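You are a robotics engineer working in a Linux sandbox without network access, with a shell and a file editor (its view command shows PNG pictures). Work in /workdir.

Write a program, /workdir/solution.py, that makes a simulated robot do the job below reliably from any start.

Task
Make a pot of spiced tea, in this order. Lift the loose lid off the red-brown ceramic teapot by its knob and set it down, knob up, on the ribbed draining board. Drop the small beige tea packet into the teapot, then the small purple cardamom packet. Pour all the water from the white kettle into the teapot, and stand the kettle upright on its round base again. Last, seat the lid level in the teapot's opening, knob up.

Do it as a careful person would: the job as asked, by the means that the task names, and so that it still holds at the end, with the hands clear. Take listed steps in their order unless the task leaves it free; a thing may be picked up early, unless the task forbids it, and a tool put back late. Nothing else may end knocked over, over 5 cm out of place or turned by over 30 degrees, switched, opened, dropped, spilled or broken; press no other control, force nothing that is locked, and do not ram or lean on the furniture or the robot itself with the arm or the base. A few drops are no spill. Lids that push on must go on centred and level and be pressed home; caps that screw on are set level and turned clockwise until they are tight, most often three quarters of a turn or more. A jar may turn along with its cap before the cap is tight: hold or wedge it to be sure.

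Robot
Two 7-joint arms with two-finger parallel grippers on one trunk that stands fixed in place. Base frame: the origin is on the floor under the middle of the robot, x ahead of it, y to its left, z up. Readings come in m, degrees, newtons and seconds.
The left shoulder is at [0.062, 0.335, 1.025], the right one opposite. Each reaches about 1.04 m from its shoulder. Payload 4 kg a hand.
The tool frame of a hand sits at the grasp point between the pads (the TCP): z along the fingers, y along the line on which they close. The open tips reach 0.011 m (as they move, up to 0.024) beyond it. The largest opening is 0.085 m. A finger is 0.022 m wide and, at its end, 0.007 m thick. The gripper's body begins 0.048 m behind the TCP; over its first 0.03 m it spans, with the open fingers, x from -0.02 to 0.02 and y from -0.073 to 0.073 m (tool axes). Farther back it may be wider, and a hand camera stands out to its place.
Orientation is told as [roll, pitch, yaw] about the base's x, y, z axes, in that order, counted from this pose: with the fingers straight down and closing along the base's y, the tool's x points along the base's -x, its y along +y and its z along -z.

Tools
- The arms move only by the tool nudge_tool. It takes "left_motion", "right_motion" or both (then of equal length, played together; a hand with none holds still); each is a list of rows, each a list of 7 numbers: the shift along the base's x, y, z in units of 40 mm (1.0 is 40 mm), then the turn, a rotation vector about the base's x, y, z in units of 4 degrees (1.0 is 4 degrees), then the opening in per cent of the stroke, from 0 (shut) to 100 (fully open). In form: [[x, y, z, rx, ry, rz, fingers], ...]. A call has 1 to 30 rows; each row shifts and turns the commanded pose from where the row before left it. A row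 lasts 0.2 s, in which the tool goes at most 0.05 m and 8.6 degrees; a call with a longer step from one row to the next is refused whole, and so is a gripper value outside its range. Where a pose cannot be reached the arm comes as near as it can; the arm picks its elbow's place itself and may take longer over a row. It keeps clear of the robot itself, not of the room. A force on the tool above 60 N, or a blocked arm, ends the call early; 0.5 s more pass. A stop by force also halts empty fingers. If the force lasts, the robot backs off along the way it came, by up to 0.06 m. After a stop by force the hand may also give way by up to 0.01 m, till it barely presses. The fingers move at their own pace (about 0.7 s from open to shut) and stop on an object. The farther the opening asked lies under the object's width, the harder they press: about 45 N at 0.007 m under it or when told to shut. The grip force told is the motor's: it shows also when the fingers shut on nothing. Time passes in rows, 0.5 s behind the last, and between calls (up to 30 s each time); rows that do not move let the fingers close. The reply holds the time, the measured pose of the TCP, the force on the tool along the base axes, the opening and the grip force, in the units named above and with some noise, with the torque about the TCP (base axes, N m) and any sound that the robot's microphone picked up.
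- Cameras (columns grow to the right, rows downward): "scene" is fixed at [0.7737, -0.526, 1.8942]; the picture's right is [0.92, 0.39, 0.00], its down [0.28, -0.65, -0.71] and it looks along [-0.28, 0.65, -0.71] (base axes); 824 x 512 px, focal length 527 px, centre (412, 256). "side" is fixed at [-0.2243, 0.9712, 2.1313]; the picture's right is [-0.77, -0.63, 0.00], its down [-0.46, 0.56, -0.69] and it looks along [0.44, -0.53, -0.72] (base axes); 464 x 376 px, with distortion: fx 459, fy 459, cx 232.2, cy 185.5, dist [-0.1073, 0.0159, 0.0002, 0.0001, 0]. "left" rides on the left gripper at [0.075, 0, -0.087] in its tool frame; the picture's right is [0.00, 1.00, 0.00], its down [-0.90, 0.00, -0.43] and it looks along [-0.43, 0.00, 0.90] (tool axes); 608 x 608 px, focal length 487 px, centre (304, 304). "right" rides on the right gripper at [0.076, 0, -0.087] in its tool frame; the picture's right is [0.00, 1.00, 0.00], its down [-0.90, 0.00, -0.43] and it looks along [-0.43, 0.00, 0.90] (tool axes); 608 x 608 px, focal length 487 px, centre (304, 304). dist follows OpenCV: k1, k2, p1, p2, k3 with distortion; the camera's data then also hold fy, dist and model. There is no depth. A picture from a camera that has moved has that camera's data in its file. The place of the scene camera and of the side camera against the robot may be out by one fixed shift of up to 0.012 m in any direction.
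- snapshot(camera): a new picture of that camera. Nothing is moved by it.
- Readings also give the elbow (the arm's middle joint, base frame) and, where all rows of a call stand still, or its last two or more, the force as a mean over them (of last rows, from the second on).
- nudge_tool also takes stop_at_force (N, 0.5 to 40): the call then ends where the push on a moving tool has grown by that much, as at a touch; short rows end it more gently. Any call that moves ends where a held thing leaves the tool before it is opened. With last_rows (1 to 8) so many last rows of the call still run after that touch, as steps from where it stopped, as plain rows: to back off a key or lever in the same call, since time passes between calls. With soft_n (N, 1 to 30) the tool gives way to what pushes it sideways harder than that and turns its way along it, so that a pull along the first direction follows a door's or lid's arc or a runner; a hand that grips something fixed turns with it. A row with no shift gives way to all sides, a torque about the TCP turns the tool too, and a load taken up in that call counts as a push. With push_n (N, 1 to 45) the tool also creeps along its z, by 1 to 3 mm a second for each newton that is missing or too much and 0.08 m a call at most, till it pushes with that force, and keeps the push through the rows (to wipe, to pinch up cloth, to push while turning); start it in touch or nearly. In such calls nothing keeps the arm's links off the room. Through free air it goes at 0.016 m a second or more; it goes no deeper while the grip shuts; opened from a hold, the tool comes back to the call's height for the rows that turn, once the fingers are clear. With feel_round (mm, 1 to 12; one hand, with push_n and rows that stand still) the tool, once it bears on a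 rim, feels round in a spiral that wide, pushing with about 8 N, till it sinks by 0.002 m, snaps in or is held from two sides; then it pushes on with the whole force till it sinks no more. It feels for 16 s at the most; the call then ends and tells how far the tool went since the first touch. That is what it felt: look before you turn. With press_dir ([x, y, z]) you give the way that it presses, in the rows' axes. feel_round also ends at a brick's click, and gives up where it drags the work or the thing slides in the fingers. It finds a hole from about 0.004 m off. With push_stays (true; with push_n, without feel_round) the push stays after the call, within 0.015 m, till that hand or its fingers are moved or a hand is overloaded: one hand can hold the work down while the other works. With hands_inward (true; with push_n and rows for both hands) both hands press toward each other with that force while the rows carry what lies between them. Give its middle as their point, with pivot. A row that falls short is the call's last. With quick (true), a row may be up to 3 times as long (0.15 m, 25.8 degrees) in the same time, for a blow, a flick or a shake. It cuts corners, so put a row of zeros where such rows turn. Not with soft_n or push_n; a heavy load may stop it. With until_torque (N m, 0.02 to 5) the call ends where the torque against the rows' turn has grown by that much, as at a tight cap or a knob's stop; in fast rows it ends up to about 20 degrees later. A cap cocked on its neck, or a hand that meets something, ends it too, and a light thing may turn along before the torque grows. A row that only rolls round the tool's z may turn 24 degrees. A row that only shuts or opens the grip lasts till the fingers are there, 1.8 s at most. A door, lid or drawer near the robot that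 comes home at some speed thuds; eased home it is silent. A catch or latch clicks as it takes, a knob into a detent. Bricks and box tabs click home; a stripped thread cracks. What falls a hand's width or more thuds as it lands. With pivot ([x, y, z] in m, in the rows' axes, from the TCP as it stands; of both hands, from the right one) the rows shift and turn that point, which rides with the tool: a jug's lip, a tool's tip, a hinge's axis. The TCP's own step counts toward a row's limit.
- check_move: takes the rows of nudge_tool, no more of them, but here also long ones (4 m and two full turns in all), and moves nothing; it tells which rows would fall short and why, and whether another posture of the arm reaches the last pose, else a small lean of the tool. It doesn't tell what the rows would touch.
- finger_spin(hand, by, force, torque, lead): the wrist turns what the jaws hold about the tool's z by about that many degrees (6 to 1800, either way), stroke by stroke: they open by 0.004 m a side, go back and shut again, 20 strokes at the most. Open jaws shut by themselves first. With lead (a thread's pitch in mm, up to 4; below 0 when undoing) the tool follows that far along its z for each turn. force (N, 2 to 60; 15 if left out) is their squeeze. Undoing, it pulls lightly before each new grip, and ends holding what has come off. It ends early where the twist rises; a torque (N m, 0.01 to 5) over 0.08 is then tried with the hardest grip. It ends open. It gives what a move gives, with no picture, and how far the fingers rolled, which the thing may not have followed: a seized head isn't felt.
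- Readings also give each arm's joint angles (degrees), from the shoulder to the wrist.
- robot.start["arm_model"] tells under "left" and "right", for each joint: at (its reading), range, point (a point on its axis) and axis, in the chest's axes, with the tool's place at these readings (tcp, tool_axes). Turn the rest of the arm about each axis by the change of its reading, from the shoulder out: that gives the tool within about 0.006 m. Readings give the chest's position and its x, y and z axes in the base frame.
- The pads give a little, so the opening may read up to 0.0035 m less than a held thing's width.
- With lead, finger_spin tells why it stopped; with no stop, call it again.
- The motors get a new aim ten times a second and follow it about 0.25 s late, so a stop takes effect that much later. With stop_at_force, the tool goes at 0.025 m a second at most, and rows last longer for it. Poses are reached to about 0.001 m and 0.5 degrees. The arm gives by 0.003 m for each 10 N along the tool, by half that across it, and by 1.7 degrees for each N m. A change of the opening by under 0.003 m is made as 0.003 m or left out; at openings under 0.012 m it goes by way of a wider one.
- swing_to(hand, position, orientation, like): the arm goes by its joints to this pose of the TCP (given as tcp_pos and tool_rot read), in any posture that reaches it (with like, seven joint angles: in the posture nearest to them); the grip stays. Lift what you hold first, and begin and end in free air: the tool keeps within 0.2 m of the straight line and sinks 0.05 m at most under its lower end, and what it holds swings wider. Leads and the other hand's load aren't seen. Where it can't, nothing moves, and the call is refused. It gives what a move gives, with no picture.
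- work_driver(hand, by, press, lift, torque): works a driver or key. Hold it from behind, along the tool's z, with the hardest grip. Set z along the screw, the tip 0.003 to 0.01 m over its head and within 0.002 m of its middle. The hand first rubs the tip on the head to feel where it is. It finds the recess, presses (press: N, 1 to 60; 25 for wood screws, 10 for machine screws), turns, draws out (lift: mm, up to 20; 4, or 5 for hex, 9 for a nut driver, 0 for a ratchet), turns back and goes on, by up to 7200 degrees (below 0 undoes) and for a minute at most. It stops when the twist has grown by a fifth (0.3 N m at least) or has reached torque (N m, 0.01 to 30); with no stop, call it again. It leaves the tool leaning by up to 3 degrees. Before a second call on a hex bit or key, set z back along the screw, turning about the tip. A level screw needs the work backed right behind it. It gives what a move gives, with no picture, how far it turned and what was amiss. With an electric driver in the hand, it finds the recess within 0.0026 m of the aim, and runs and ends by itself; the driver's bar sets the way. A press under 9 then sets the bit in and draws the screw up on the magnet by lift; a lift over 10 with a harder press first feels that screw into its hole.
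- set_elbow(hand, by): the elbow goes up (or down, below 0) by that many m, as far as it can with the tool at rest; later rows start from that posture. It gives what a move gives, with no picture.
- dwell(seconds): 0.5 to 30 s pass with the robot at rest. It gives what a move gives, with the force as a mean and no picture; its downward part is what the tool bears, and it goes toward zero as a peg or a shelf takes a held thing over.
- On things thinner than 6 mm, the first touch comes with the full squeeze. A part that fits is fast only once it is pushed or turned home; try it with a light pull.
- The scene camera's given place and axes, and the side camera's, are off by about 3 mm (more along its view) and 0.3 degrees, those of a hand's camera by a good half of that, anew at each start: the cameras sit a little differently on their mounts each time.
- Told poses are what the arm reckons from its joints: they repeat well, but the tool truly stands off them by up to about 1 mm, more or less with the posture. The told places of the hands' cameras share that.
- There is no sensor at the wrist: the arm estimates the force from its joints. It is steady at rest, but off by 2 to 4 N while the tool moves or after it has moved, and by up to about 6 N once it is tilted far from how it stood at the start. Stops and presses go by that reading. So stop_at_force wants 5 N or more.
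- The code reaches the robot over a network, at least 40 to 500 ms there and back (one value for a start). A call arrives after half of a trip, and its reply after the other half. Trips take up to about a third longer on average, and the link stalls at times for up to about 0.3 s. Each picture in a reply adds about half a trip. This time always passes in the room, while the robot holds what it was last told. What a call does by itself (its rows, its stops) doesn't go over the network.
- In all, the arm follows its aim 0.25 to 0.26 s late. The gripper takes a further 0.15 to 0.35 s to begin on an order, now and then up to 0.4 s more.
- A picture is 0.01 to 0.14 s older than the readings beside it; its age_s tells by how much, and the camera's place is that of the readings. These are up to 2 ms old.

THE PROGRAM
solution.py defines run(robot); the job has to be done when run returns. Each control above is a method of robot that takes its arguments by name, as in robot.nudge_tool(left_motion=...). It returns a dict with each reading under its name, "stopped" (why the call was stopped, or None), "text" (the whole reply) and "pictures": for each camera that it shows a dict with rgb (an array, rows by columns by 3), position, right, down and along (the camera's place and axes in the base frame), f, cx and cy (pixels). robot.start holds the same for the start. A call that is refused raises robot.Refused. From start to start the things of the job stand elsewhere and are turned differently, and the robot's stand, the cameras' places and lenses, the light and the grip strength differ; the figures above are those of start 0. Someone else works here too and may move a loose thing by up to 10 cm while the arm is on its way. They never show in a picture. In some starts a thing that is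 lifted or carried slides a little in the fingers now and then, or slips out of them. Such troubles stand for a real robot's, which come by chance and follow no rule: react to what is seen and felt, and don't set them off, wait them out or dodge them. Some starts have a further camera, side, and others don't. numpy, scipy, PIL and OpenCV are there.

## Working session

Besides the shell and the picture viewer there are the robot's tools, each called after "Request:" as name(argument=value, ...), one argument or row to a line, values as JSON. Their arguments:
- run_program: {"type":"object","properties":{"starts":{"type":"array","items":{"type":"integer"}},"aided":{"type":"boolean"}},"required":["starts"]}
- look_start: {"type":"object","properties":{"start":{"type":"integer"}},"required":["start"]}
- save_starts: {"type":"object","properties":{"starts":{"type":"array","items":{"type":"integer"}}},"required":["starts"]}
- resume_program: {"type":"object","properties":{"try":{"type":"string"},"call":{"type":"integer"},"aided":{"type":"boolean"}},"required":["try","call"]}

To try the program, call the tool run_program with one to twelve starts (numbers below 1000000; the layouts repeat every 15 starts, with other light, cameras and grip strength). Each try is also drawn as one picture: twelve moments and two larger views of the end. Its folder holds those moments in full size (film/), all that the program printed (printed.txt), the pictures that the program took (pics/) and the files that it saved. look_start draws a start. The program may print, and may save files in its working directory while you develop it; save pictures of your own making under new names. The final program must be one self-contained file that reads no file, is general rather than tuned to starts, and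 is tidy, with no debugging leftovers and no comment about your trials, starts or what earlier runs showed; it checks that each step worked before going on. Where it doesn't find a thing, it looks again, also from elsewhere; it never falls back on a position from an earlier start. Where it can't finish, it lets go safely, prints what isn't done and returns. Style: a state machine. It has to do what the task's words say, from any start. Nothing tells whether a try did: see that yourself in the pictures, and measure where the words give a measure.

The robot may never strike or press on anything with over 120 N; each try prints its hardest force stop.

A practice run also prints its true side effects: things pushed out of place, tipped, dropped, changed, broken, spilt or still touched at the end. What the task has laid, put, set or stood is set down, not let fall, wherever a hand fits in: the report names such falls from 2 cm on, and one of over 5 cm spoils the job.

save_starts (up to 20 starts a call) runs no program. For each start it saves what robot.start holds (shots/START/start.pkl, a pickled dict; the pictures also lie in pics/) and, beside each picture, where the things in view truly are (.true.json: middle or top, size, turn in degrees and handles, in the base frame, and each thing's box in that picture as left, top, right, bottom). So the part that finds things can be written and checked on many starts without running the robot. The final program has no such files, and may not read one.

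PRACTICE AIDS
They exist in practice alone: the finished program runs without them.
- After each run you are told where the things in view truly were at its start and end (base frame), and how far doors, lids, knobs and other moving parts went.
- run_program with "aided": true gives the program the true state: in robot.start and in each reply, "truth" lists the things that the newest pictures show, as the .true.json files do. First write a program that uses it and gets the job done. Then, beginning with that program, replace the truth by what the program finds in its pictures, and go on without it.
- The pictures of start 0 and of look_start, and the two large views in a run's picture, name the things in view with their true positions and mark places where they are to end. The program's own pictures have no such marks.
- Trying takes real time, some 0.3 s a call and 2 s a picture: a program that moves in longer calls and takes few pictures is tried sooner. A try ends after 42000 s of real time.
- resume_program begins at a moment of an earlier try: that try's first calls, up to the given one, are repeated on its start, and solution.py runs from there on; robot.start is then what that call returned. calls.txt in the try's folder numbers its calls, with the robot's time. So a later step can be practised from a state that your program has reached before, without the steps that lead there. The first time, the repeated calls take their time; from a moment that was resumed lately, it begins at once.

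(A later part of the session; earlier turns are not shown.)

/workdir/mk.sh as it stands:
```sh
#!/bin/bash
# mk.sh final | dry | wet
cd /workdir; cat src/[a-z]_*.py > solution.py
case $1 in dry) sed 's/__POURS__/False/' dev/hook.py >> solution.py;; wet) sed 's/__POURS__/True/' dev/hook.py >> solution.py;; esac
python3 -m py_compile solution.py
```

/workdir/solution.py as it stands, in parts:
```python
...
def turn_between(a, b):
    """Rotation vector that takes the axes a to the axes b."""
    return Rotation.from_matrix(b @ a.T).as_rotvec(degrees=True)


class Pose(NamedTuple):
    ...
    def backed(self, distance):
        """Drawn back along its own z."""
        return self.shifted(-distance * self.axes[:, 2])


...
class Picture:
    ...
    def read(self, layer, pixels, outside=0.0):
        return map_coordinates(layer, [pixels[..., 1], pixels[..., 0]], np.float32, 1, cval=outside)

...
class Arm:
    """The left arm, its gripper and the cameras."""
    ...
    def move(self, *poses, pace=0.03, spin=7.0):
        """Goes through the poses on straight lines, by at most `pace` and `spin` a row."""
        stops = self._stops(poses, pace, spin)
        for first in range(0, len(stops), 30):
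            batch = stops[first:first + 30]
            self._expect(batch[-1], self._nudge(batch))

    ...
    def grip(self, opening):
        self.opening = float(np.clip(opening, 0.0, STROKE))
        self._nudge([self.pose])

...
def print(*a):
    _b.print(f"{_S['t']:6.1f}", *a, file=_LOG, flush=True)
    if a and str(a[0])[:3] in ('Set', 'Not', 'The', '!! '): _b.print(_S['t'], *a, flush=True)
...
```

```bash
cd /workdir && grep -n -B22 -A22 'Setback' runs/023_start32/log.txt | cut -c1-230; tail -60 runs/023_start32/calls.txt | cut -c1-200
```

```text
96- 191.0    #35 afar {'scene': '[0. 0.]', 'side': '[ 0. -0.]'} of 2
97- 191.0 GRASP_KETTLE
98- 206.4    swing [0.5256, 0.4581, 1.2318] [ -16.   -6.  -27.  117.   82.   47. -102.]
99- 206.4    #36 kettle [1.  0.8 0.2] [  0.    0.  -60.1] true tilt 0
100- 214.9    swing [0.7601, 0.4532, 1.1599] [ -23.   28.  -37.   90.   96.   42. -100.]
101- 225.4    #38 hang [-0.5  2.4 -0.9] [-2.  -7.4  2.6] lip [ -4.4 -10.2 -25.2] w 0.0259 22 | true [-0.9  1.3  1.3] [-2.3 -7.4  2.3] lip [ -3.9  -7.9 -27.5] 
102- 225.4 POUR
103- 231.3    #39 hang [-0.7  1.8 -0.8] [ -3.4 -10.1   3.6] lip [ -5.1 -12.4 -35. ] w 0.0276 22 | true [-0.7  0.5  0.5] [ -4.3 -10.7   3.8] lip [ -5.1 -11.6 -38.3] 
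104- 231.3    pour side 60 pot [463.4 402.2 910. ] 177.0
105- 237.2    #40 hang [-1.2  3.4 -1.3] [ -3.6 -10.4   2.6] lip [ -5.  -10.4 -35.3] w 0.028 21 | true [-0.4  1.1 -0.3] [ -4.1 -10.9   4.2] lip [ -5.4 -13.7 -38.3] 
106- 237.2    #42 afar {'scene': '[0.9 0.5]', 'side': '[0.  0.5]'} of 2
107- 243.3    #43 hang [-1.5  2.   1. ] [ 0.4  0.1 -1.8] lip [ 1.5  4.  -0.7] w 0.0227 22 | true [-0.4  0.3  1.8] [-0.1  0.  -0.9] lip [ 0.4  2.9 -1.7] tilt 49 lip-mouth [-17.1  -3.2  98.6]
108- 243.3    #45 afar {'scene': '[ 0.4 -0.2]', 'side': '[0.2 0.7]'} of 2
109- 249.4    #46 hang [-1.7  2.   0.9] [ 0.3  0.7 -1.9] lip [2.2 4.3 1.5] w 0.0224 22 | true [-0.8  0.8  2.1] [-0.   0.9 -1.3] lip [1.5 4.  1. ] tilt 59 lip-mouth [-11.8   0.7  67.7]
110- 249.4    #48 afar {'scene': '[ 0.7 -0.1]', 'side': '[0.  0.6]'} of 2
111- 253.5    #49 hang [-1.7  2.1  1.7] [ 0.3  0.8 -2. ] lip [2.4 4.5 1.3] w 0.0224 22 | true [-0.5  0.7  2.2] [-0.   0.7 -1.3] lip [1.1 3.8 0.4] tilt 60 lip-mouth [-13.9   1.4  67.6]
112- 257.5 STAND_KETTLE
113- 261.8    #50 hang [-0.8  2.4  1. ] [-1.3 -0.4 -0.5] lip [ 0.4  0.4 -2.3] w 0.0227 21 | true [-0.5  0.5  1.8] [-1.3 -0.4 -0.2] lip [ 0.1  1.2 -3. ] 
114- 268.1    #51 hang [-0.5  1.3  0.7] [-5.7 -8.2  2.3] lip [ -4.8  -5.9 -29.5] w 0.0269 22 | true [-0.3  0.1  1.8] [-5.9 -8.3  2.7] lip [ -4.8  -6.1 -30.9] 
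115- 271.7    #52 hang [-1.1  1.1 -0.5] [ -5.2 -10.3   4.2] lip [ -4.7 -12.8 -35.6] w 0.0276 22 | true [-1.6  0.9  0.5] [ -6.7 -10.9   4. ] lip [ -4.3 -11.1 -38.6] 
116- 273.9    #53 hang [-0.1  1.9 -2.2] [ -5.2 -10.9   4. ] lip [ -6.1 -13.2 -36. ] w 0.0283 22 | true [-0.7  2.1 -2. ] [ -6.9 -12.3   4.2] lip [ -5.8 -13.2 -41.2] 
117- 282.2    lowered True [-0.   0.1  2.3]
118: 287.5 Setback while trying to stand the kettle on its base: the arm fell short of a pose
119- 291.9 CHECK_KETTLE
120- 297.2    swing [0.5249, 0.4586, 1.2318] [ -12.   -6.  -23.  117.   82.   47. -103.]
121- 297.2    #54 kettle [ 0.5 -0.   0.5] [  0.2  -0.2 -60. ] true tilt 0
122- 297.2 CHECK_WATER
123- 309.4    swing [0.4638, 0.4587, 1.1652] [-44.  22. -29.  62.  -4. 103. 106.]
124- 309.4    #55 see teapot [-0.6  1.4  0. ]
125- 309.4    gloom 1.40
126- 309.4 GRASP_LID
127- 319.8    swing [0.5361, 0.0613, 1.1593] [ 31.  36.   4.  34.  -3. 110. -28.]
128- 321.5    #56 see lid [0.1 0.4 1.9]
129- 323.7    #57 see lid [-0.2  0.4  1.1]
130- 330.2    #58 held lid [-0.4  0.1 50. ] err [-1.   0.6  0.1] w 0.0199 22.1
131- 330.2 SEAT_LID
132- 335.6    #59 held lid [-1.3  0.2 50.6] err [-1.5 -0.8  0.1] w 0.0199 22.6
133- 335.6    #59 see teapot [-0.3  0.   0. ]
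134- 342.5    lowered True [ 0.1  0.6 -0. ]
135- 342.5    #60 held lid [-1.3  0.2 50.6] err [-1.5  0.4 -0. ] w 0.0199 21.4
136- 342.5    #60 stands 0.74 seen 0.21 [ 0.2 -0.1  0.6]
137- 347.1 CHECK_SEATED_LID
138- 348.9    swing [0.4637, 0.4006, 1.168] [-10.  13.   1.  69.  -0.  98.  10.]
139- 348.9    #61 see teapot [-0.2 -0.   0. ]
140- 348.9 WITHDRAW
107 232.0 s snapshot
108 237.2 s nudge_tool
109 237.6 s snapshot
110 238.8 s snapshot
111 239.5 s snapshot
112 243.3 s nudge_tool
113 243.7 s snapshot
114 244.8 s snapshot
115 245.5 s snapshot
116 249.4 s nudge_tool
117 249.8 s snapshot
118 251.2 s snapshot
119 252.0 s snapshot
120 253.5 s nudge_tool
121 253.9 s snapshot
122 257.5 s dwell
123 261.8 s nudge_tool
124 262.2 s snapshot
125 268.1 s nudge_tool
126 268.5 s snapshot
127 271.7 s nudge_tool
128 272.1 s snapshot
129 273.9 s nudge_tool
130 274.2 s snapshot
131 277.1 s nudge_tool
132 280.5 s nudge_tool
133 282.2 s nudge_tool
134 285.6 s nudge_tool
135 287.5 s nudge_tool
136 289.0 s dwell
137 290.2 s nudge_tool
138 291.9 s nudge_tool
139 293.6 s nudge_tool
140 294.9 s nudge_tool
141 297.2 s swing_to
142 297.6 s snapshot
143 309.4 s swing_to
144 309.9 s snapshot
145 311.9 s nudge_tool
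146 319.8 s swing_to
147 321.5 s nudge_tool
148 321.9 s snapshot
149 323.7 s nudge_tool
150 324.2 s snapshot
151 327.0 s nudge_tool
152 328.7 s nudge_tool
153 330.2 s nudge_tool
154 330.7 s snapshot
155 335.6 s nudge_tool
156 336.0 s snapshot
157 338.1 s nudge_tool
158 339.5 s nudge_tool
159 342.5 s nudge_tool
160 342.9 s snapshot
161 345.3 s nudge_tool
162 347.1 s nudge_tool
163 348.9 s swing_to
164 349.3 s snapshot
165 351.3 s nudge_tool
166 353.8 s swing_to
```

```bash
cd /workdir && ls runs/023_start32 | grep -v pkl; ls runs/023_start32/film; ls runs/023_start32/pics | tail -30; grep -rl "fell short" runs/*/printed.txt runs/*/log.txt 2>/dev/null
```

```text
calls.txt
film
film.png
log.txt
pics
printed.txt
solution.py
00_0s.png
01_29s.png
02_58s.png
03_78s.png
04_97s.png
05_124s.png
06_152s.png
07_191s.png
08_219s.png
09_245s.png
10_309s.png
11_354s.png
144_scene.json
144_scene.png
145_side.json
145_side.png
147_left.json
147_left.png
150_left.json
150_left.png
153_left.json
153_left.png
155_left.json
155_left.png
157_left.json
157_left.png
170_left.json
170_left.png
173_left.json
173_left.png
177_left.json
177_left.png
179_left.json
179_left.png
184_left.json
184_left.png
186_left.json
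186_left.png
190_left.json
190_left.png
195_left.json
195_left.png
runs/023_start32/printed.txt
runs/023_start32/log.txt
```

View /workdir/runs/023_start32/film.png

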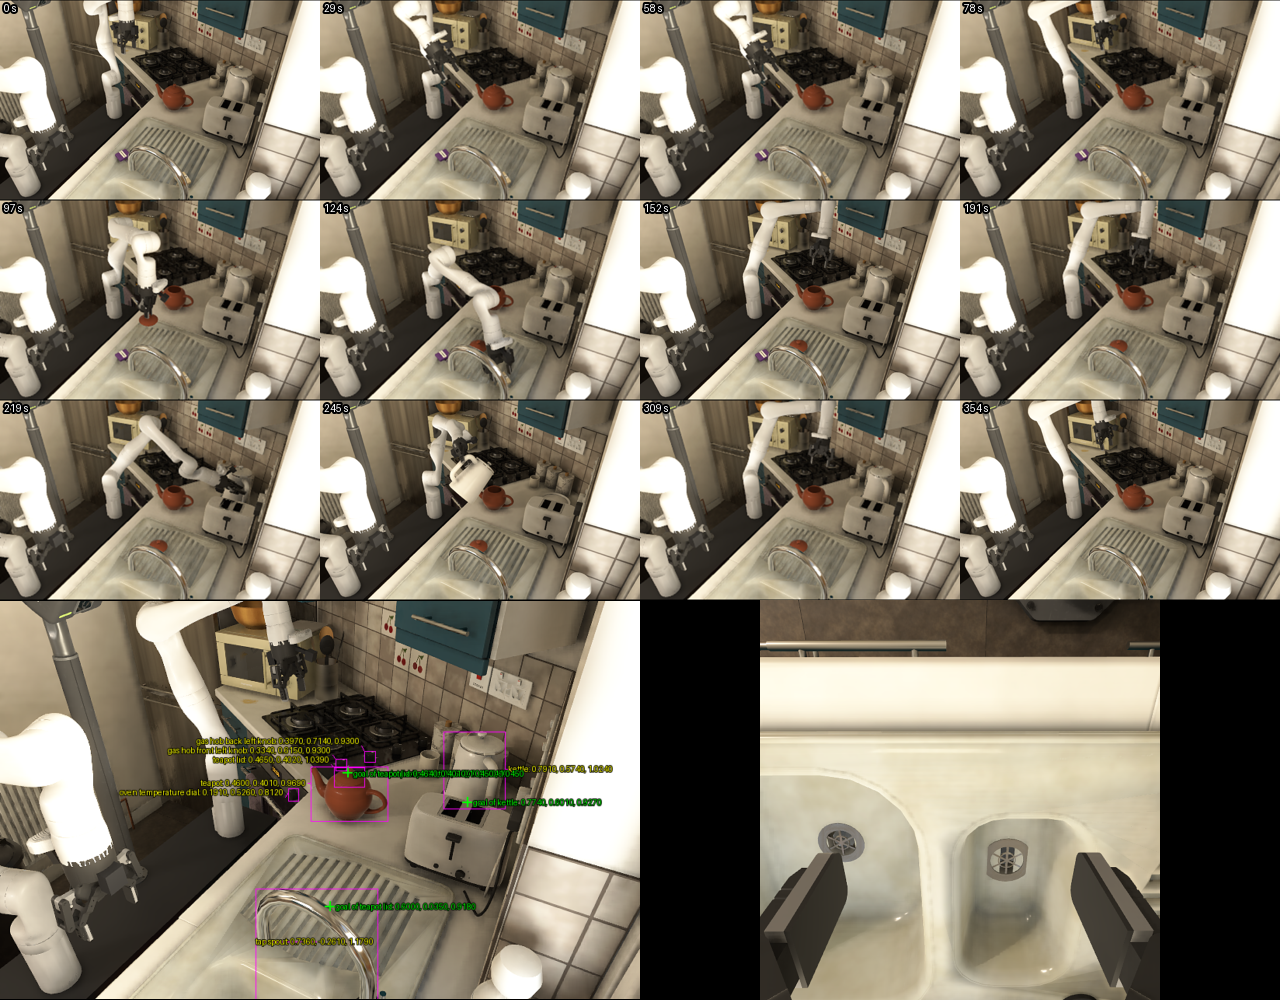

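```bash
cd /workdir && ./mk.sh final && cat >> solution.py <<'E'


def run(robot):
    np.set_printoptions(precision=4, suppress=True, linewidth=200)
    keys = ("time_s", "left_tcp_pos", "left_tool_rot", "left_contact_force", "left_wrist_torque", "left_width", "left_joint angles", "stopped")
    def show(r): print([r.get(k) for k in keys])
    show(robot.start)
    arm = Arm(robot); arm.opening = 0.0
    c0 = arm._call
    def c(control, **kw):
        r = c0(control, **kw); print(control, len(kw.get('left_motion', []))); show(r); print('   ', [l for l in r['text'].split('\n') if ':' not in l[:24]][:4]); return r
    arm._call = c
    arm.grip(0.047)
    goal = arm.pose.backed(0.10)
    try: arm.move(goal, pace=0.02)
    except Setback as s: print('setback', s)
    print('goal', goal.place, 'now', arm.pose.place, turn_between(arm.pose.axes, goal.axes))
E
```

```text
(no output)
```

Request:
resume_program(
  try="023_start32",
  call=133,
  aided=true,
)

```text
start 32: the program ran to its end; ended at 288 s after 2 calls; force stops 0; side effects: none; picture: runs/024_start32/film.png
truly, at the start (base frame, m): teapot lid middle [0.464, 0.401, 1.039], turned -3.0 degrees; draining board top [0.6, 0.035, 0.918], turned 0.0 degrees; assam packet middle [0.729, -0.063, 0.925], turned -123.0 degrees; teapot middle [0.46, 0.401, 0.969], turned -3.0 degrees; cardamom packet middle [0.439, -0.074, 0.925], turned 157.0 degrees; kettle middle [0.79, 0.573, 1.024], turned -60.0 degrees; tap spout middle [0.736, -0.261, 1.179], turned to 0.0 degrees (shut 0.0, open 72.0)
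truly, at the end (base frame, m): teapot lid middle [0.553, 0.051, 0.938], turned -3.0 degrees; draining board top [0.6, 0.035, 0.918], turned 0.0 degrees; assam packet middle [0.464, 0.411, 0.925], turned -176.0 degrees; teapot middle [0.46, 0.401, 0.969], turned -3.0 degrees; cardamom packet middle [0.472, 0.414, 0.939], turned 163.0 degrees; kettle middle [0.791, 0.574, 1.024], turned -60.0 degrees; kettle lid middle [0.777, 0.598, 1.125], turned to -0.0 degrees (shut 0.0, open 82.0); kettle switch middle [0.719, 0.505, 0.948], turned to 0.0 degrees (shut 0.0, open 14.0); toaster middle [0.805, 0.317, 0.995], turned 0.0 degrees; toaster lever middle [0.805, 0.289, 1.032], slid to -0.0 (shut 0.0, open 0.068); kettle cord middle [0.902, 0.336, 0.971]; kettle base middle [0.774, 0.601, 0.921], turned -60.0 degrees; corner socket second switch middle [0.932, 0.48, 1.241], turned to 20.0 degrees (shut 0.0, open 20.0); corner socket third switch middle [0.932, 0.412, 1.241], turned to 20.0 degrees (shut 0.0, open 20.0); toaster cancel button middle [0.775, 0.255, 0.944], slid to -0.0 (shut 0.0, open 0.002); corner socket first switch middle [0.932, 0.548, 1.241], turned to 20.0 degrees (shut 0.0, open 20.0)
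truly, parts that move: tap spout turns from 0 (shut) to 72 (open) degrees: 0 at the start, 0 to 0 on the way, 0 at the end; gas hob front left knob turns from 0 (shut) to 160 (open) degrees: 0 at the start, 0 to 0 on the way, 0 at the end; gas hob back left knob turns from 0 (shut) to 160 (open) degrees: 0 at the start, 0 to 0 on the way, 0 at the end; toaster lever slides from 0 (shut) to 68 (open) mm: -0 at the start, -0 to -0 on the way, -0 at the end; toaster cancel button slides from 0 (shut) to 2 (open) mm: -0 at the start, -0 to -0 on the way, -0 at the end; corner cupboard drawer slides from 0 (shut) to 390 (open) mm: 0 at the start, 0 to 0 on the way, 0 at the end; drainer socket second switch turns from 0 (shut) to 20 (open) degrees: 20 at the start, 20 to 20 on the way, 20 at the end; drainer socket first switch turns from 0 (shut) to 20 (open) degrees: 20 at the start, 20 to 20 on the way, 20 at the end
[282.2, [0.8407, 0.4984, 1.0656], [-23.6, 69.5, -176.0], [1.9, -0.5, 6.0], [0.02, -0.3, 0.28], 0.0287, [-16.8, 42.4, -23.8, 85.1, 120.6, 39.4, -111.9], None]
nudge_tool 1
[285.6, [0.8412, 0.4971, 1.0633], [-20.4, 69.4, -173.4], [-2.2, -0.1, -2.0], [0.43, -0.15, 0.12], 0.0473, [-17.2, 42.4, -24.1, 85.1, 120.4, 38.5, -112.3], None]
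    ["left joints allow a turn about the tool's z of: [360.0, -130.0]"]
nudge_tool 5
[287.5, [0.7579, 0.4546, 1.0865], [-20.6, 69.4, -173.5], [-1.2, -0.3, -2.0], [0.61, -0.27, 0.09], 0.0473, [-16.6, 31.9, -27.0, 101.1, 120.2, 44.5, -118.6], None]
    ["left joints allow a turn about the tool's z of: [360.0, -130.0]"]
setback the arm fell short of a pose
goal [0.7581 0.4524 1.0963] now [0.7579 0.4546 1.0865] [-0.0699 -0.008  -0.0872]
```

```bash
cd /workdir && ./mk.sh final && awk 'length>120{print FILENAME": "FNR": "length}' solution.py; python3 -m pyflakes solution.py 2>&1 | head; python3 - <<'E'
import ast,re,collections
src=open('solution.py').read();t=ast.parse(src)
names=[]
for n in ast.walk(t):
    if isinstance(n,(ast.FunctionDef,ast.ClassDef)): names.append(n.name)
for n in t.body:
    if isinstance(n,ast.Assign):
        for x in n.targets:
            for y in ast.walk(x):
                if isinstance(y,ast.Name): names.append(y.id)
    if isinstance(n,(ast.Import,ast.ImportFrom)): names+= [a.asname or a.name for a in n.names]
for n in set(names):
    if len(re.findall(r'\b'+n+r'\b',src,re.I))<2: print('unused',n)
print(re.findall(r'open\(|truth|pickle|start \d|trial',src))
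E
grep -n '#' solution.py | grep -v -- '----' | cut -c1-150; tail -5 solution.py; cp solution.py dev/final_025.py; md5sum solution.py
```

```text
python3.13: No module named pyflakes
['open(', 'open(', 'open(', 'open(']
105:        # Colours are log ratios against the pale surroundings, which takes out light and cast.
237:    support: float  # share of the outline in view that has an edge on it
238:    seen: float     # share of the outline that is in view
307:# Teapot: origin under its middle, x toward the spout.
315:# Lid: origin under the middle of the flange that goes into the teapot.
321:# Packets: origin in the middle, x along the short side.
327:# Kettle: origin under its middle, x toward the handle.
573:ABOVE_FINGERS = np.array([-0.235, 0.0, 0.972])  # the camera's line of sight that the fingers leave free
748:DROP_TILT = 60.0  # steep enough for the opening, flat enough not to land on its edge
751:# Tilt of the kettle, height of its lip over the rim, and how far the lip stays short of the middle.
756:# The tilts between two looks at the hold, and the turn for each row.
872:        self.unseen = []         # goals that were worked through, but whose result no picture shows
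873:        self.known = {}          # where each thing was last seen
874:        self.pot_afar = {}       # where each fixed camera saw the teapot at that time
875:        self.held = None         # the name of the thing in the hand
876:        self.hold = None         # its pose in the tool's frame
877:        self.seat = None         # the kettle's pose in the middle of its base
878:        self.side = None         # the azimuth toward which the kettle is tilted
952:        cameras = self.arm.fixed_cameras if name in ("teapot", "lid") else []  # too coarse for the rest
1222:        self.hold = HANDLE_GRIP.inverse()  # tilted further, the kettle's weight takes the sag out of the hold
                self.recover(State.WITHDRAW)


def run(robot):
    Job(robot).run()
7911f5ab57869bebc81b7fb95dda70d6  solution.py
```

Request:
run_program(
  starts=[59,60,61,62,63,64,65,66,67,68,69,70],
)

```text
start 59: the program ran to its end; ended at 271 s after 153 calls; force stops 0; side effects: none; picture: runs/025_start59/film.png
truly, at the start (base frame, m): teapot lid middle [0.388, 0.471, 1.039], turned -111.0 degrees; draining board top [0.55, 0.085, 0.918], turned 0.0 degrees; assam packet middle [0.653, 0.169, 0.925], turned 74.0 degrees; teapot middle [0.389, 0.474, 0.969], turned -111.0 degrees; cardamom packet middle [0.423, 0.042, 0.925], turned 121.0 degrees; kettle middle [0.74, 0.623, 1.024], turned -60.0 degrees; tap spout middle [0.686, -0.211, 1.179], turned to 0.0 degrees (shut 0.0, open 72.0); cold tap middle [0.763, -0.285, 0.966], turned to 0.0 degrees (shut 0.0, open 80.0)
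truly, at the end (base frame, m): teapot lid middle [0.387, 0.471, 1.039], turned -110.0 degrees; draining board top [0.55, 0.085, 0.918], turned 0.0 degrees; teapot middle [0.389, 0.474, 0.969], turned -111.0 degrees; kettle middle [0.74, 0.624, 1.024], turned -60.0 degrees; kettle base top [0.724, 0.651, 0.927], turned 0.0 degrees; tap spout middle [0.686, -0.211, 1.179], turned to 0.0 degrees (shut 0.0, open 72.0); gas hob front left knob middle [0.284, 0.665, 0.93], turned to 0.0 degrees (shut 0.0, open 160.0); cold tap middle [0.763, -0.285, 0.966], turned to 0.0 degrees (shut 0.0, open 80.0); gas hob back left knob middle [0.347, 0.764, 0.93], turned to 0.0 degrees (shut 0.0, open 160.0)
truly, parts that move: tap spout turns from 0 (shut) to 72 (open) degrees: 0 at the start, 0 to 0 on the way, 0 at the end; cold tap turns from 0 (shut) to 80 (open) degrees: 0 at the start, 0 to 0 on the way, 0 at the end; gas hob front left knob turns from 0 (shut) to 160 (open) degrees: 0 at the start, 0 to 0 on the way, 0 at the end; kettle switch turns from 0 (shut) to 14 (open) degrees: 0 at the start, 0 to 0 on the way, 0 at the end; gas hob back left knob turns from 0 (shut) to 160 (open) degrees: 0 at the start, 0 to 0 on the way, 0 at the end; kettle lid turns from 0 (shut) to 82 (open) degrees: -0 at the start, -0 to -0 on the way, -0 at the end; toaster lever slides from 0 (shut) to 68 (open) mm: -0 at the start, -0 to -0 on the way, -0 at the end; oven temperature dial turns from 0 (shut) to 260 (open) degrees: 0 at the start, 0 to 0 on the way, 0 at the end
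The tea is made.

start 60: the program ran to its end; ended at 313 s after 157 calls; force stops 0; side effects: none; picture: runs/025_start60/film.png
truly, at the start (base frame, m): teapot lid middle [0.396, 0.494, 1.039], turned 90.0 degrees; draining board top [0.5, 0.085, 0.918], turned 0.0 degrees; assam packet middle [0.426, 0.003, 0.925], turned 58.0 degrees; teapot middle [0.396, 0.49, 0.969], turned 90.0 degrees; cardamom packet middle [0.372, 0.168, 0.925], turned -114.0 degrees; kettle middle [0.69, 0.623, 1.024], turned -60.0 degrees; tap spout middle [0.636, -0.211, 1.179], turned to 0.0 degrees (shut 0.0, open 72.0); cold tap middle [0.713, -0.285, 0.966], turned to 0.0 degrees (shut 0.0, open 80.0); hot tap middle [0.713, -0.155, 0.966], turned to 0.0 degrees (shut 0.0, open 80.0); sink plug middle [0.68, -0.11, 0.933], turned 0.0 degrees
truly, at the end (base frame, m): teapot lid middle [0.396, 0.495, 1.039], turned 90.0 degrees; draining board top [0.5, 0.085, 0.918], turned 0.0 degrees; teapot middle [0.396, 0.49, 0.969], turned 90.0 degrees; cardamom packet middle [0.382, 0.488, 0.956], turned 147.0 degrees; kettle middle [0.689, 0.623, 1.024], turned -59.0 degrees; kettle base top [0.674, 0.651, 0.927], turned 0.0 degrees; tap spout middle [0.636, -0.211, 1.179], turned to 0.0 degrees (shut 0.0, open 72.0); gas hob front left knob middle [0.234, 0.665, 0.93], turned to 0.0 degrees (shut 0.0, open 160.0); cold tap middle [0.713, -0.285, 0.966], turned to 0.0 degrees (shut 0.0, open 80.0); hot tap middle [0.713, -0.155, 0.966], turned to 0.0 degrees (shut 0.0, open 80.0); sink plug middle [0.68, -0.11, 0.933], turned 0.0 degrees; gas hob back left knob middle [0.297, 0.764, 0.93], turned to 0.0 degrees (shut 0.0, open 160.0)
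truly, parts that move: tap spout turns from 0 (shut) to 72 (open) degrees: 0 at the start, 0 to 0 on the way, 0 at the end; cold tap turns from 0 (shut) to 80 (open) degrees: 0 at the start, 0 to 0 on the way, 0 at the end; hot tap turns from 0 (shut) to 80 (open) degrees: 0 at the start, 0 to 0 on the way, 0 at the end; gas hob front left knob turns from 0 (shut) to 160 (open) degrees: 0 at the start, 0 to 0 on the way, 0 at the end; kettle switch turns from 0 (shut) to 14 (open) degrees: 0 at the start, 0 to 0 on the way, 0 at the end; kettle lid turns from 0 (shut) to 82 (open) degrees: -0 at the start, -0 to -0 on the way, -0 at the end; toaster lever slides from 0 (shut) to 68 (open) mm: -0 at the start, -0 to -0 on the way, -0 at the end; gas hob back left knob turns from 0 (shut) to 160 (open) degrees: 0 at the start, 0 to 0 on the way, 0 at the end
Setback while trying to check the kettle on its base: the arm fell short of a pose
The tea is made.

start 61: the program ran to its end; ended at 314 s after 153 calls; force stops 0; side effects: none; picture: runs/025_start61/film.png
truly, at the start (base frame, m): teapot lid middle [0.463, 0.46, 1.039], turned -37.0 degrees; draining board top [0.6, 0.135, 0.918], turned 0.0 degrees; assam packet middle [0.711, 0.218, 0.925], turned 161.0 degrees; teapot middle [0.46, 0.462, 0.969], turned -37.0 degrees; cardamom packet middle [0.612, 0.12, 0.925], turned -77.0 degrees; kettle middle [0.79, 0.673, 1.024], turned -60.0 degrees; tap spout middle [0.736, -0.161, 1.179], turned to 0.0 degrees (shut 0.0, open 72.0)
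truly, at the end (base frame, m): teapot lid middle [0.464, 0.46, 1.039], turned -38.0 degrees; draining board top [0.6, 0.135, 0.918], turned 0.0 degrees; teapot middle [0.46, 0.462, 0.969], turned -37.0 degrees; cardamom packet middle [0.487, 0.45, 0.954], turned 157.0 degrees; kettle middle [0.792, 0.673, 1.024], turned -60.0 degrees; kettle base top [0.774, 0.701, 0.927], turned 0.0 degrees; tap spout middle [0.736, -0.161, 1.179], turned to 0.0 degrees (shut 0.0, open 72.0); gas hob front left knob middle [0.334, 0.715, 0.93], turned to 0.0 degrees (shut 0.0, open 160.0)
truly, parts that move: tap spout turns from 0 (shut) to 72 (open) degrees: 0 at the start, 0 to 0 on the way, 0 at the end; gas hob front left knob turns from 0 (shut) to 160 (open) degrees: 0 at the start, 0 to 0 on the way, 0 at the end; kettle switch turns from 0 (shut) to 14 (open) degrees: 0 at the start, 0 to 0 on the way, 0 at the end; toaster lever slides from 0 (shut) to 68 (open) mm: -0 at the start, -0 to -0 on the way, -0 at the end; kettle lid turns from 0 (shut) to 82 (open) degrees: -0 at the start, -0 to -0 on the way, -0 at the end; corner cupboard drawer slides from 0 (shut) to 390 (open) mm: 0 at the start, 0 to 0 on the way, 0 at the end; gas hob back left knob turns from 0 (shut) to 160 (open) degrees: 0 at the start, 0 to 0 on the way, 0 at the end; toaster browning dial turns from 0 (shut) to 250 (open) degrees: 100 at the start, 100 to 100 on the way, 100 at the end
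The tea is made.

start 62: the program ran to its end; ended at 309 s after 159 calls; force stops 0; side effects: none; picture: runs/025_start62/film.png
truly, at the start (base frame, m): teapot lid middle [0.464, 0.401, 1.039], turned -3.0 degrees; draining board top [0.6, 0.035, 0.918], turned 0.0 degrees; assam packet middle [0.729, -0.063, 0.925], turned -123.0 degrees; teapot middle [0.46, 0.401, 0.969], turned -3.0 degrees; cardamom packet middle [0.439, -0.074, 0.925], turned 157.0 degrees; kettle middle [0.79, 0.573, 1.024], turned -60.0 degrees; tap spout middle [0.736, -0.261, 1.179], turned to 0.0 degrees (shut 0.0, open 72.0); gas hob front left knob middle [0.334, 0.615, 0.93], turned to 0.0 degrees (shut 0.0, open 160.0); gas hob back left knob middle [0.397, 0.714, 0.93], turned to 0.0 degrees (shut 0.0, open 160.0)
truly, at the end (base frame, m): teapot lid middle [0.465, 0.401, 1.039], turned -4.0 degrees; draining board top [0.6, 0.035, 0.918], turned 0.0 degrees; teapot middle [0.46, 0.401, 0.969], turned -3.0 degrees; kettle middle [0.792, 0.575, 1.024], turned -60.0 degrees; kettle base top [0.774, 0.601, 0.927], turned 0.0 degrees; gas hob front left knob middle [0.334, 0.615, 0.93], turned to 0.0 degrees (shut 0.0, open 160.0); tap spout middle [0.736, -0.261, 1.179], turned to 0.0 degrees (shut 0.0, open 72.0); gas hob back left knob middle [0.397, 0.714, 0.93], turned to 0.0 degrees (shut 0.0, open 160.0); oven temperature dial middle [0.191, 0.526, 0.812], turned to 0.0 degrees (shut 0.0, open 260.0)
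truly, parts that move: tap spout turns from 0 (shut) to 72 (open) degrees: 0 at the start, 0 to 0 on the way, 0 at the end; gas hob front left knob turns from 0 (shut) to 160 (open) degrees: 0 at the start, 0 to 0 on the way, 0 at the end; gas hob back left knob turns from 0 (shut) to 160 (open) degrees: 0 at the start, 0 to 0 on the way, 0 at the end; kettle lid turns from 0 (shut) to 82 (open) degrees: -0 at the start, -0 to -0 on the way, -0 at the end; toaster lever slides from 0 (shut) to 68 (open) mm: -0 at the start, -0 to -0 on the way, -0 at the end; corner cupboard drawer slides from 0 (shut) to 390 (open) mm: 0 at the start, 0 to 0 on the way, 0 at the end; oven temperature dial turns from 0 (shut) to 260 (open) degrees: 0 at the start, 0 to 0 on the way, 0 at the end; hot tap turns from 0 (shut) to 80 (open) degrees: 0 at the start, 0 to 0 on the way, 0 at the end
The tea is made.

start 63: the program ran to its end; ended at 291 s after 153 calls; force stops 0; side effects: none; picture: runs/025_start63/film.png
truly, at the start (base frame, m): teapot lid middle [0.362, 0.419, 1.039], turned -39.0 degrees; draining board top [0.5, 0.085, 0.918], turned 0.0 degrees; assam packet middle [0.614, 0.0, 0.925], turned -42.0 degrees; teapot middle [0.359, 0.421, 0.969], turned -39.0 degrees; cardamom packet middle [0.331, 0.166, 0.925], turned -10.0 degrees; kettle middle [0.69, 0.623, 1.024], turned -60.0 degrees; tap spout middle [0.636, -0.211, 1.179], turned to 0.0 degrees (shut 0.0, open 72.0); cold tap middle [0.713, -0.285, 0.966], turned to 0.0 degrees (shut 0.0, open 80.0); hot tap middle [0.713, -0.155, 0.966], turned to 0.0 degrees (shut 0.0, open 80.0); sink plug middle [0.68, -0.11, 0.933], turned 0.0 degrees
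truly, at the end (base frame, m): teapot lid middle [0.363, 0.419, 1.039], turned -40.0 degrees; draining board top [0.5, 0.085, 0.918], turned 0.0 degrees; teapot middle [0.359, 0.421, 0.969], turned -39.0 degrees; kettle middle [0.691, 0.623, 1.024], turned -60.0 degrees; tap spout middle [0.636, -0.211, 1.179], turned to 0.0 degrees (shut 0.0, open 72.0); gas hob front left knob middle [0.234, 0.665, 0.93], turned to 0.0 degrees (shut 0.0, open 160.0); cold tap middle [0.713, -0.285, 0.966], turned to 0.0 degrees (shut 0.0, open 80.0); hot tap middle [0.713, -0.155, 0.966], turned to 0.0 degrees (shut 0.0, open 80.0); sink plug middle [0.68, -0.11, 0.933], turned 0.0 degrees; gas hob back left knob middle [0.297, 0.764, 0.93], turned to 0.0 degrees (shut 0.0, open 160.0)
truly, parts that move: tap spout turns from 0 (shut) to 72 (open) degrees: 0 at the start, 0 to 0 on the way, 0 at the end; cold tap turns from 0 (shut) to 80 (open) degrees: 0 at the start, 0 to 0 on the way, 0 at the end; hot tap turns from 0 (shut) to 80 (open) degrees: 0 at the start, 0 to 0 on the way, 0 at the end; gas hob front left knob turns from 0 (shut) to 160 (open) degrees: 0 at the start, 0 to 0 on the way, 0 at the end; kettle switch turns from 0 (shut) to 14 (open) degrees: 0 at the start, 0 to 0 on the way, 0 at the end; toaster lever slides from 0 (shut) to 68 (open) mm: -0 at the start, -0 to -0 on the way, -0 at the end; kettle lid turns from 0 (shut) to 82 (open) degrees: -0 at the start, -0 to -0 on the way, -0 at the end; gas hob back left knob turns from 0 (shut) to 160 (open) degrees: 0 at the start, 0 to 0 on the way, 0 at the end
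The tea is made.

start 64: the program ran to its end; ended at 250 s after 153 calls; force stops 0; side effects: none; picture: runs/025_start64/film.png
truly, at the start (base frame, m): teapot lid middle [0.408, 0.417, 1.039], turned -166.0 degrees; draining board top [0.55, 0.135, 0.918], turned 0.0 degrees; assam packet middle [0.697, 0.054, 0.925], turned -151.0 degrees; teapot middle [0.411, 0.418, 0.969], turned -166.0 degrees; cardamom packet middle [0.418, 0.13, 0.925], turned 58.0 degrees; kettle middle [0.74, 0.673, 1.024], turned -60.0 degrees; tap spout middle [0.686, -0.161, 1.179], turned to 0.0 degrees (shut 0.0, open 72.0); cold tap middle [0.763, -0.235, 0.966], turned to 0.0 degrees (shut 0.0, open 80.0); gas hob front left knob middle [0.284, 0.715, 0.93], turned to 0.0 degrees (shut 0.0, open 160.0)
truly, at the end (base frame, m): teapot lid middle [0.409, 0.417, 1.039], turned -166.0 degrees; draining board top [0.55, 0.135, 0.918], turned 0.0 degrees; teapot middle [0.411, 0.418, 0.969], turned -166.0 degrees; kettle middle [0.742, 0.673, 1.024], turned -61.0 degrees; kettle base top [0.724, 0.701, 0.927], turned 0.0 degrees; tap spout middle [0.686, -0.161, 1.179], turned to 0.0 degrees (shut 0.0, open 72.0); gas hob front left knob middle [0.284, 0.715, 0.93], turned to 0.0 degrees (shut 0.0, open 160.0); cold tap middle [0.763, -0.235, 0.966], turned to 0.0 degrees (shut 0.0, open 80.0)
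truly, parts that move: tap spout turns from 0 (shut) to 72 (open) degrees: 0 at the start, 0 to 0 on the way, 0 at the end; cold tap turns from 0 (shut) to 80 (open) degrees: 0 at the start, 0 to 0 on the way, 0 at the end; gas hob front left knob turns from 0 (shut) to 160 (open) degrees: 0 at the start, 0 to 0 on the way, 0 at the end; toaster lever slides from 0 (shut) to 68 (open) mm: -0 at the start, -0 to -0 on the way, -0 at the end; kettle switch turns from 0 (shut) to 14 (open) degrees: 0 at the start, 0 to 0 on the way, 0 at the end; corner cupboard drawer slides from 0 (shut) to 390 (open) mm: 0 at the start, 0 to 0 on the way, 0 at the end; kettle lid turns from 0 (shut) to 82 (open) degrees: -0 at the start, -0 to -0 on the way, -0 at the end; toaster browning dial turns from 0 (shut) to 250 (open) degrees: 100 at the start, 100 to 100 on the way, 100 at the end
The tea is made.

start 65: the program ran to its end; ended at 267 s after 153 calls; force stops 0; side effects: none; picture: runs/025_start65/film.png
truly, at the start (base frame, m): teapot lid middle [0.398, 0.443, 1.039], turned -19.0 degrees; draining board top [0.55, 0.085, 0.918], turned 0.0 degrees; assam packet middle [0.602, 0.028, 0.925], turned -67.0 degrees; teapot middle [0.395, 0.444, 0.969], turned -19.0 degrees; cardamom packet middle [0.494, 0.089, 0.925], turned -25.0 degrees; kettle middle [0.74, 0.623, 1.024], turned -60.0 degrees; tap spout middle [0.686, -0.211, 1.179], turned to 0.0 degrees (shut 0.0, open 72.0); cold tap middle [0.763, -0.285, 0.966], turned to 0.0 degrees (shut 0.0, open 80.0)
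truly, at the end (base frame, m): teapot lid middle [0.398, 0.441, 1.039], turned -17.0 degrees; draining board top [0.55, 0.085, 0.918], turned 0.0 degrees; teapot middle [0.395, 0.445, 0.969], turned -19.0 degrees; kettle middle [0.741, 0.623, 1.024], turned -60.0 degrees; kettle base top [0.724, 0.651, 0.927], turned 0.0 degrees; tap spout middle [0.686, -0.211, 1.179], turned to 0.0 degrees (shut 0.0, open 72.0); gas hob front left knob middle [0.284, 0.665, 0.93], turned to 0.0 degrees (shut 0.0, open 160.0); cold tap middle [0.763, -0.285, 0.966], turned to 0.0 degrees (shut 0.0, open 80.0); gas hob back left knob middle [0.347, 0.764, 0.93], turned to 0.0 degrees (shut 0.0, open 160.0)
truly, parts that move: tap spout turns from 0 (shut) to 72 (open) degrees: 0 at the start, 0 to 0 on the way, 0 at the end; cold tap turns from 0 (shut) to 80 (open) degrees: 0 at the start, 0 to 0 on the way, 0 at the end; gas hob front left knob turns from 0 (shut) to 160 (open) degrees: 0 at the start, 0 to 0 on the way, 0 at the end; kettle switch turns from 0 (shut) to 14 (open) degrees: 0 at the start, 0 to 0 on the way, 0 at the end; kettle lid turns from 0 (shut) to 82 (open) degrees: -0 at the start, -0 to -0 on the way, -0 at the end; toaster lever slides from 0 (shut) to 68 (open) mm: -0 at the start, -0 to -0 on the way, -0 at the end; gas hob back left knob turns from 0 (shut) to 160 (open) degrees: 0 at the start, 0 to 0 on the way, 0 at the end; corner cupboard drawer slides from 0 (shut) to 390 (open) mm: 0 at the start, 0 to 0 on the way, 0 at the end
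The tea is made.

start 66: the program ran to its end; ended at 277 s after 153 calls; force stops 0; side effects: none; picture: runs/025_start66/film.png
truly, at the start (base frame, m): teapot lid middle [0.426, 0.463, 1.039], turned -97.0 degrees; draining board top [0.55, 0.085, 0.918], turned 0.0 degrees; assam packet middle [0.722, 0.219, 0.925], turned 71.0 degrees; teapot middle [0.426, 0.467, 0.969], turned -97.0 degrees; cardamom packet middle [0.497, 0.053, 0.925], turned 151.0 degrees; kettle middle [0.74, 0.623, 1.024], turned -60.0 degrees; tap spout middle [0.686, -0.211, 1.179], turned to 0.0 degrees (shut 0.0, open 72.0); gas hob front left knob middle [0.284, 0.665, 0.93], turned to 0.0 degrees (shut 0.0, open 160.0); cold tap middle [0.763, -0.285, 0.966], turned to 0.0 degrees (shut 0.0, open 80.0)
truly, at the end (base frame, m): teapot lid middle [0.427, 0.464, 1.039], turned -98.0 degrees; draining board top [0.55, 0.085, 0.918], turned 0.0 degrees; teapot middle [0.426, 0.467, 0.969], turned -97.0 degrees; kettle middle [0.742, 0.624, 1.024], turned -60.0 degrees; kettle base top [0.724, 0.651, 0.927], turned 0.0 degrees; tap spout middle [0.686, -0.211, 1.179], turned to 0.0 degrees (shut 0.0, open 72.0); gas hob front left knob middle [0.284, 0.665, 0.93], turned to 0.0 degrees (shut 0.0, open 160.0); cold tap middle [0.763, -0.285, 0.966], turned to 0.0 degrees (shut 0.0, open 80.0); gas hob back left knob middle [0.347, 0.764, 0.93], turned to 0.0 degrees (shut 0.0, open 160.0)
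truly, parts that move: tap spout turns from 0 (shut) to 72 (open) degrees: 0 at the start, 0 to 0 on the way, 0 at the end; gas hob front left knob turns from 0 (shut) to 160 (open) degrees: 0 at the start, 0 to 0 on the way, 0 at the end; cold tap turns from 0 (shut) to 80 (open) degrees: 0 at the start, 0 to 0 on the way, 0 at the end; kettle switch turns from 0 (shut) to 14 (open) degrees: 0 at the start, 0 to 0 on the way, 0 at the end; kettle lid turns from 0 (shut) to 82 (open) degrees: -0 at the start, -0 to -0 on the way, -0 at the end; toaster lever slides from 0 (shut) to 68 (open) mm: -0 at the start, -0 to -0 on the way, -0 at the end; gas hob back left knob turns from 0 (shut) to 160 (open) degrees: 0 at the start, 0 to 0 on the way, 0 at the end; toaster cancel button slides from 0 (shut) to 2 (open) mm: -0 at the start, -0 to -0 on the way, -0 at the end
The tea is made.

start 67: the program ran to its end; ended at 329 s after 153 calls; force stops 0; side effects: none; picture: runs/025_start67/film.png
truly, at the start (base frame, m): teapot lid middle [0.423, 0.358, 1.039], turned 86.0 degrees; draining board top [0.6, 0.035, 0.918], turned 0.0 degrees; assam packet middle [0.541, 0.11, 0.925], turned -43.0 degrees; teapot middle [0.423, 0.354, 0.969], turned 86.0 degrees; cardamom packet middle [0.418, 0.093, 0.925], turned -98.0 degrees; kettle middle [0.79, 0.573, 1.024], turned -60.0 degrees; tap spout middle [0.736, -0.261, 1.179], turned to 0.0 degrees (shut 0.0, open 72.0); gas hob front left knob middle [0.334, 0.615, 0.93], turned to 0.0 degrees (shut 0.0, open 160.0)
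truly, at the end (base frame, m): teapot lid middle [0.423, 0.359, 1.039], turned 86.0 degrees; draining board top [0.6, 0.035, 0.918], turned 0.0 degrees; assam packet middle [0.419, 0.37, 0.944], turned -139.0 degrees; teapot middle [0.423, 0.354, 0.969], turned 86.0 degrees; cardamom packet middle [0.406, 0.379, 0.955], turned -52.0 degrees; kettle middle [0.791, 0.574, 1.024], turned -60.0 degrees; gas hob front left knob middle [0.334, 0.615, 0.93], turned to 0.0 degrees (shut 0.0, open 160.0); tap spout middle [0.736, -0.261, 1.179], turned to 0.0 degrees (shut 0.0, open 72.0); gas hob back left knob middle [0.397, 0.714, 0.93], turned to 0.0 degrees (shut 0.0, open 160.0); oven temperature dial middle [0.191, 0.526, 0.812], turned to 0.0 degrees (shut 0.0, open 260.0)
truly, parts that move: tap spout turns from 0 (shut) to 72 (open) degrees: 0 at the start, 0 to 0 on the way, 0 at the end; gas hob front left knob turns from 0 (shut) to 160 (open) degrees: 0 at the start, 0 to 0 on the way, 0 at the end; gas hob back left knob turns from 0 (shut) to 160 (open) degrees: 0 at the start, 0 to 0 on the way, 0 at the end; kettle switch turns from 0 (shut) to 14 (open) degrees: 0 at the start, 0 to 0 on the way, 0 at the end; toaster lever slides from 0 (shut) to 68 (open) mm: -0 at the start, -0 to -0 on the way, -0 at the end; kettle lid turns from 0 (shut) to 82 (open) degrees: -0 at the start, -0 to -0 on the way, -0 at the end; corner cupboard drawer slides from 0 (shut) to 390 (open) mm: 0 at the start, 0 to 0 on the way, 0 at the end; oven temperature dial turns from 0 (shut) to 260 (open) degrees: 0 at the start, 0 to 0 on the way, 0 at the end
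The tea is made.

start 68: the program ran to its end; ended at 263 s after 153 calls; force stops 0; side effects: none; picture: runs/025_start68/film.png
truly, at the start (base frame, m): teapot lid middle [0.466, 0.417, 1.039], turned -79.0 degrees; draining board top [0.6, 0.085, 0.918], turned 0.0 degrees; assam packet middle [0.461, 0.098, 0.925], turned 131.0 degrees; teapot middle [0.465, 0.421, 0.969], turned -79.0 degrees; cardamom packet middle [0.637, 0.113, 0.925], turned -102.0 degrees; kettle middle [0.79, 0.623, 1.024], turned -60.0 degrees; tap spout middle [0.736, -0.211, 1.179], turned to 0.0 degrees (shut 0.0, open 72.0); gas hob front left knob middle [0.334, 0.665, 0.93], turned to 0.0 degrees (shut 0.0, open 160.0)
truly, at the end (base frame, m): teapot lid middle [0.466, 0.418, 1.039], turned -77.0 degrees; draining board top [0.6, 0.085, 0.918], turned 0.0 degrees; teapot middle [0.465, 0.421, 0.969], turned -79.0 degrees; kettle middle [0.791, 0.623, 1.024], turned -60.0 degrees; kettle base top [0.774, 0.651, 0.927], turned 0.0 degrees; gas hob front left knob middle [0.334, 0.665, 0.93], turned to 0.0 degrees (shut 0.0, open 160.0); tap spout middle [0.736, -0.211, 1.179], turned to 0.0 degrees (shut 0.0, open 72.0); oven temperature dial middle [0.191, 0.576, 0.812], turned to 0.0 degrees (shut 0.0, open 260.0)
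truly, parts that move: tap spout turns from 0 (shut) to 72 (open) degrees: 0 at the start, 0 to 0 on the way, 0 at the end; gas hob front left knob turns from 0 (shut) to 160 (open) degrees: 0 at the start, 0 to 0 on the way, 0 at the end; kettle switch turns from 0 (shut) to 14 (open) degrees: 0 at the start, 0 to 0 on the way, 0 at the end; toaster lever slides from 0 (shut) to 68 (open) mm: -0 at the start, -0 to -0 on the way, -0 at the end; kettle lid turns from 0 (shut) to 82 (open) degrees: -0 at the start, -0 to -0 on the way, -0 at the end; toaster cancel button slides from 0 (shut) to 2 (open) mm: -0 at the start, -0 to -0 on the way, -0 at the end; gas hob back left knob turns from 0 (shut) to 160 (open) degrees: 0 at the start, 0 to 0 on the way, 0 at the end; corner cupboard drawer slides from 0 (shut) to 390 (open) mm: 0 at the start, 0 to 0 on the way, 0 at the end
The tea is made.

start 69: the program ran to its end; ended at 266 s after 163 calls; force stops 0; side effects: none; picture: runs/025_start69/film.png
truly, at the start (base frame, m): teapot lid middle [0.379, 0.361, 1.039], turned -8.0 degrees; draining board top [0.55, 0.085, 0.918], turned 0.0 degrees; assam packet middle [0.486, 0.129, 0.925], turned -50.0 degrees; teapot middle [0.375, 0.361, 0.969], turned -8.0 degrees; cardamom packet middle [0.429, -0.004, 0.925], turned -23.0 degrees; kettle middle [0.74, 0.623, 1.024], turned -60.0 degrees; tap spout middle [0.686, -0.211, 1.179], turned to 0.0 degrees (shut 0.0, open 72.0); gas hob front left knob middle [0.284, 0.665, 0.93], turned to 0.0 degrees (shut 0.0, open 160.0); cold tap middle [0.763, -0.285, 0.966], turned to 0.0 degrees (shut 0.0, open 80.0)
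truly, at the end (base frame, m): teapot lid middle [0.379, 0.362, 1.039], turned -8.0 degrees; draining board top [0.55, 0.085, 0.918], turned 0.0 degrees; teapot middle [0.375, 0.362, 0.969], turned -8.0 degrees; cardamom packet middle [0.399, 0.348, 0.954], turned -41.0 degrees; kettle middle [0.742, 0.624, 1.024], turned -60.0 degrees; kettle base top [0.724, 0.651, 0.927], turned 0.0 degrees; tap spout middle [0.686, -0.211, 1.179], turned to 0.0 degrees (shut 0.0, open 72.0); gas hob front left knob middle [0.284, 0.665, 0.93], turned to 0.0 degrees (shut 0.0, open 160.0); cold tap middle [0.763, -0.285, 0.966], turned to 0.0 degrees (shut 0.0, open 80.0); gas hob back left knob middle [0.347, 0.764, 0.93], turned to 0.0 degrees (shut 0.0, open 160.0)
truly, parts that move: tap spout turns from 0 (shut) to 72 (open) degrees: 0 at the start, 0 to 0 on the way, 0 at the end; gas hob front left knob turns from 0 (shut) to 160 (open) degrees: 0 at the start, 0 to 0 on the way, 0 at the end; cold tap turns from 0 (shut) to 80 (open) degrees: 0 at the start, 0 to 0 on the way, 0 at the end; toaster lever slides from 0 (shut) to 68 (open) mm: -0 at the start, -0 to -0 on the way, -0 at the end; kettle switch turns from 0 (shut) to 14 (open) degrees: 0 at the start, 0 to 0 on the way, 0 at the end; corner cupboard drawer slides from 0 (shut) to 390 (open) mm: 0 at the start, 0 to 0 on the way, 0 at the end; oven temperature dial turns from 0 (shut) to 260 (open) degrees: 0 at the start, 0 to 0 on the way, 0 at the end; gas hob back left knob turns from 0 (shut) to 160 (open) degrees: 0 at the start, 0 to 0 on the way, 0 at the end
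Setback while trying to take a packet: beige: turned
The tea is made.

start 70: the program ran to its end; ended at 335 s after 153 calls; force stops 0; side effects: none; picture: runs/025_start70/film.png
truly, at the start (base frame, m): teapot lid middle [0.439, 0.45, 1.039], turned 74.0 degrees; draining board top [0.55, 0.085, 0.918], turned 0.0 degrees; assam packet middle [0.744, 0.214, 0.925], turned -121.0 degrees; teapot middle [0.438, 0.447, 0.969], turned 74.0 degrees; cardamom packet middle [0.511, 0.152, 0.925], turned 11.0 degrees; kettle middle [0.74, 0.623, 1.024], turned -60.0 degrees; tap spout middle [0.686, -0.211, 1.179], turned to 0.0 degrees (shut 0.0, open 72.0)
truly, at the end (base frame, m): teapot lid middle [0.439, 0.451, 1.039], turned 75.0 degrees; teapot middle [0.438, 0.447, 0.969], turned 74.0 degrees; kettle middle [0.742, 0.622, 1.024], turned -60.0 degrees; kettle base top [0.724, 0.651, 0.927], turned 0.0 degrees; tap spout middle [0.686, -0.211, 1.179], turned to 0.0 degrees (shut 0.0, open 72.0); gas hob front left knob middle [0.284, 0.665, 0.93], turned to 0.0 degrees (shut 0.0, open 160.0); cold tap middle [0.763, -0.285, 0.966], turned to 0.0 degrees (shut 0.0, open 80.0); gas hob back left knob middle [0.347, 0.764, 0.93], turned to 0.0 degrees (shut 0.0, open 160.0)
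truly, parts that move: tap spout turns from 0 (shut) to 72 (open) degrees: 0 at the start, 0 to 0 on the way, 0 at the end; gas hob front left knob turns from 0 (shut) to 160 (open) degrees: 0 at the start, 0 to 0 on the way, 0 at the end; kettle switch turns from 0 (shut) to 14 (open) degrees: 0 at the start, 0 to 0 on the way, 0 at the end; kettle lid turns from 0 (shut) to 82 (open) degrees: -0 at the start, -0 to -0 on the way, -0 at the end; toaster lever slides from 0 (shut) to 68 (open) mm: -0 at the start, -0 to -0 on the way, -0 at the end; toaster cancel button slides from 0 (shut) to 2 (open) mm: -0 at the start, -0 to -0 on the way, -0 at the end; gas hob back left knob turns from 0 (shut) to 160 (open) degrees: 0 at the start, 0 to 0 on the way, 0 at the end; corner cupboard drawer slides from 0 (shut) to 390 (open) mm: 0 at the start, 0 to 0 on the way, 0 at the end
The tea is made.
```

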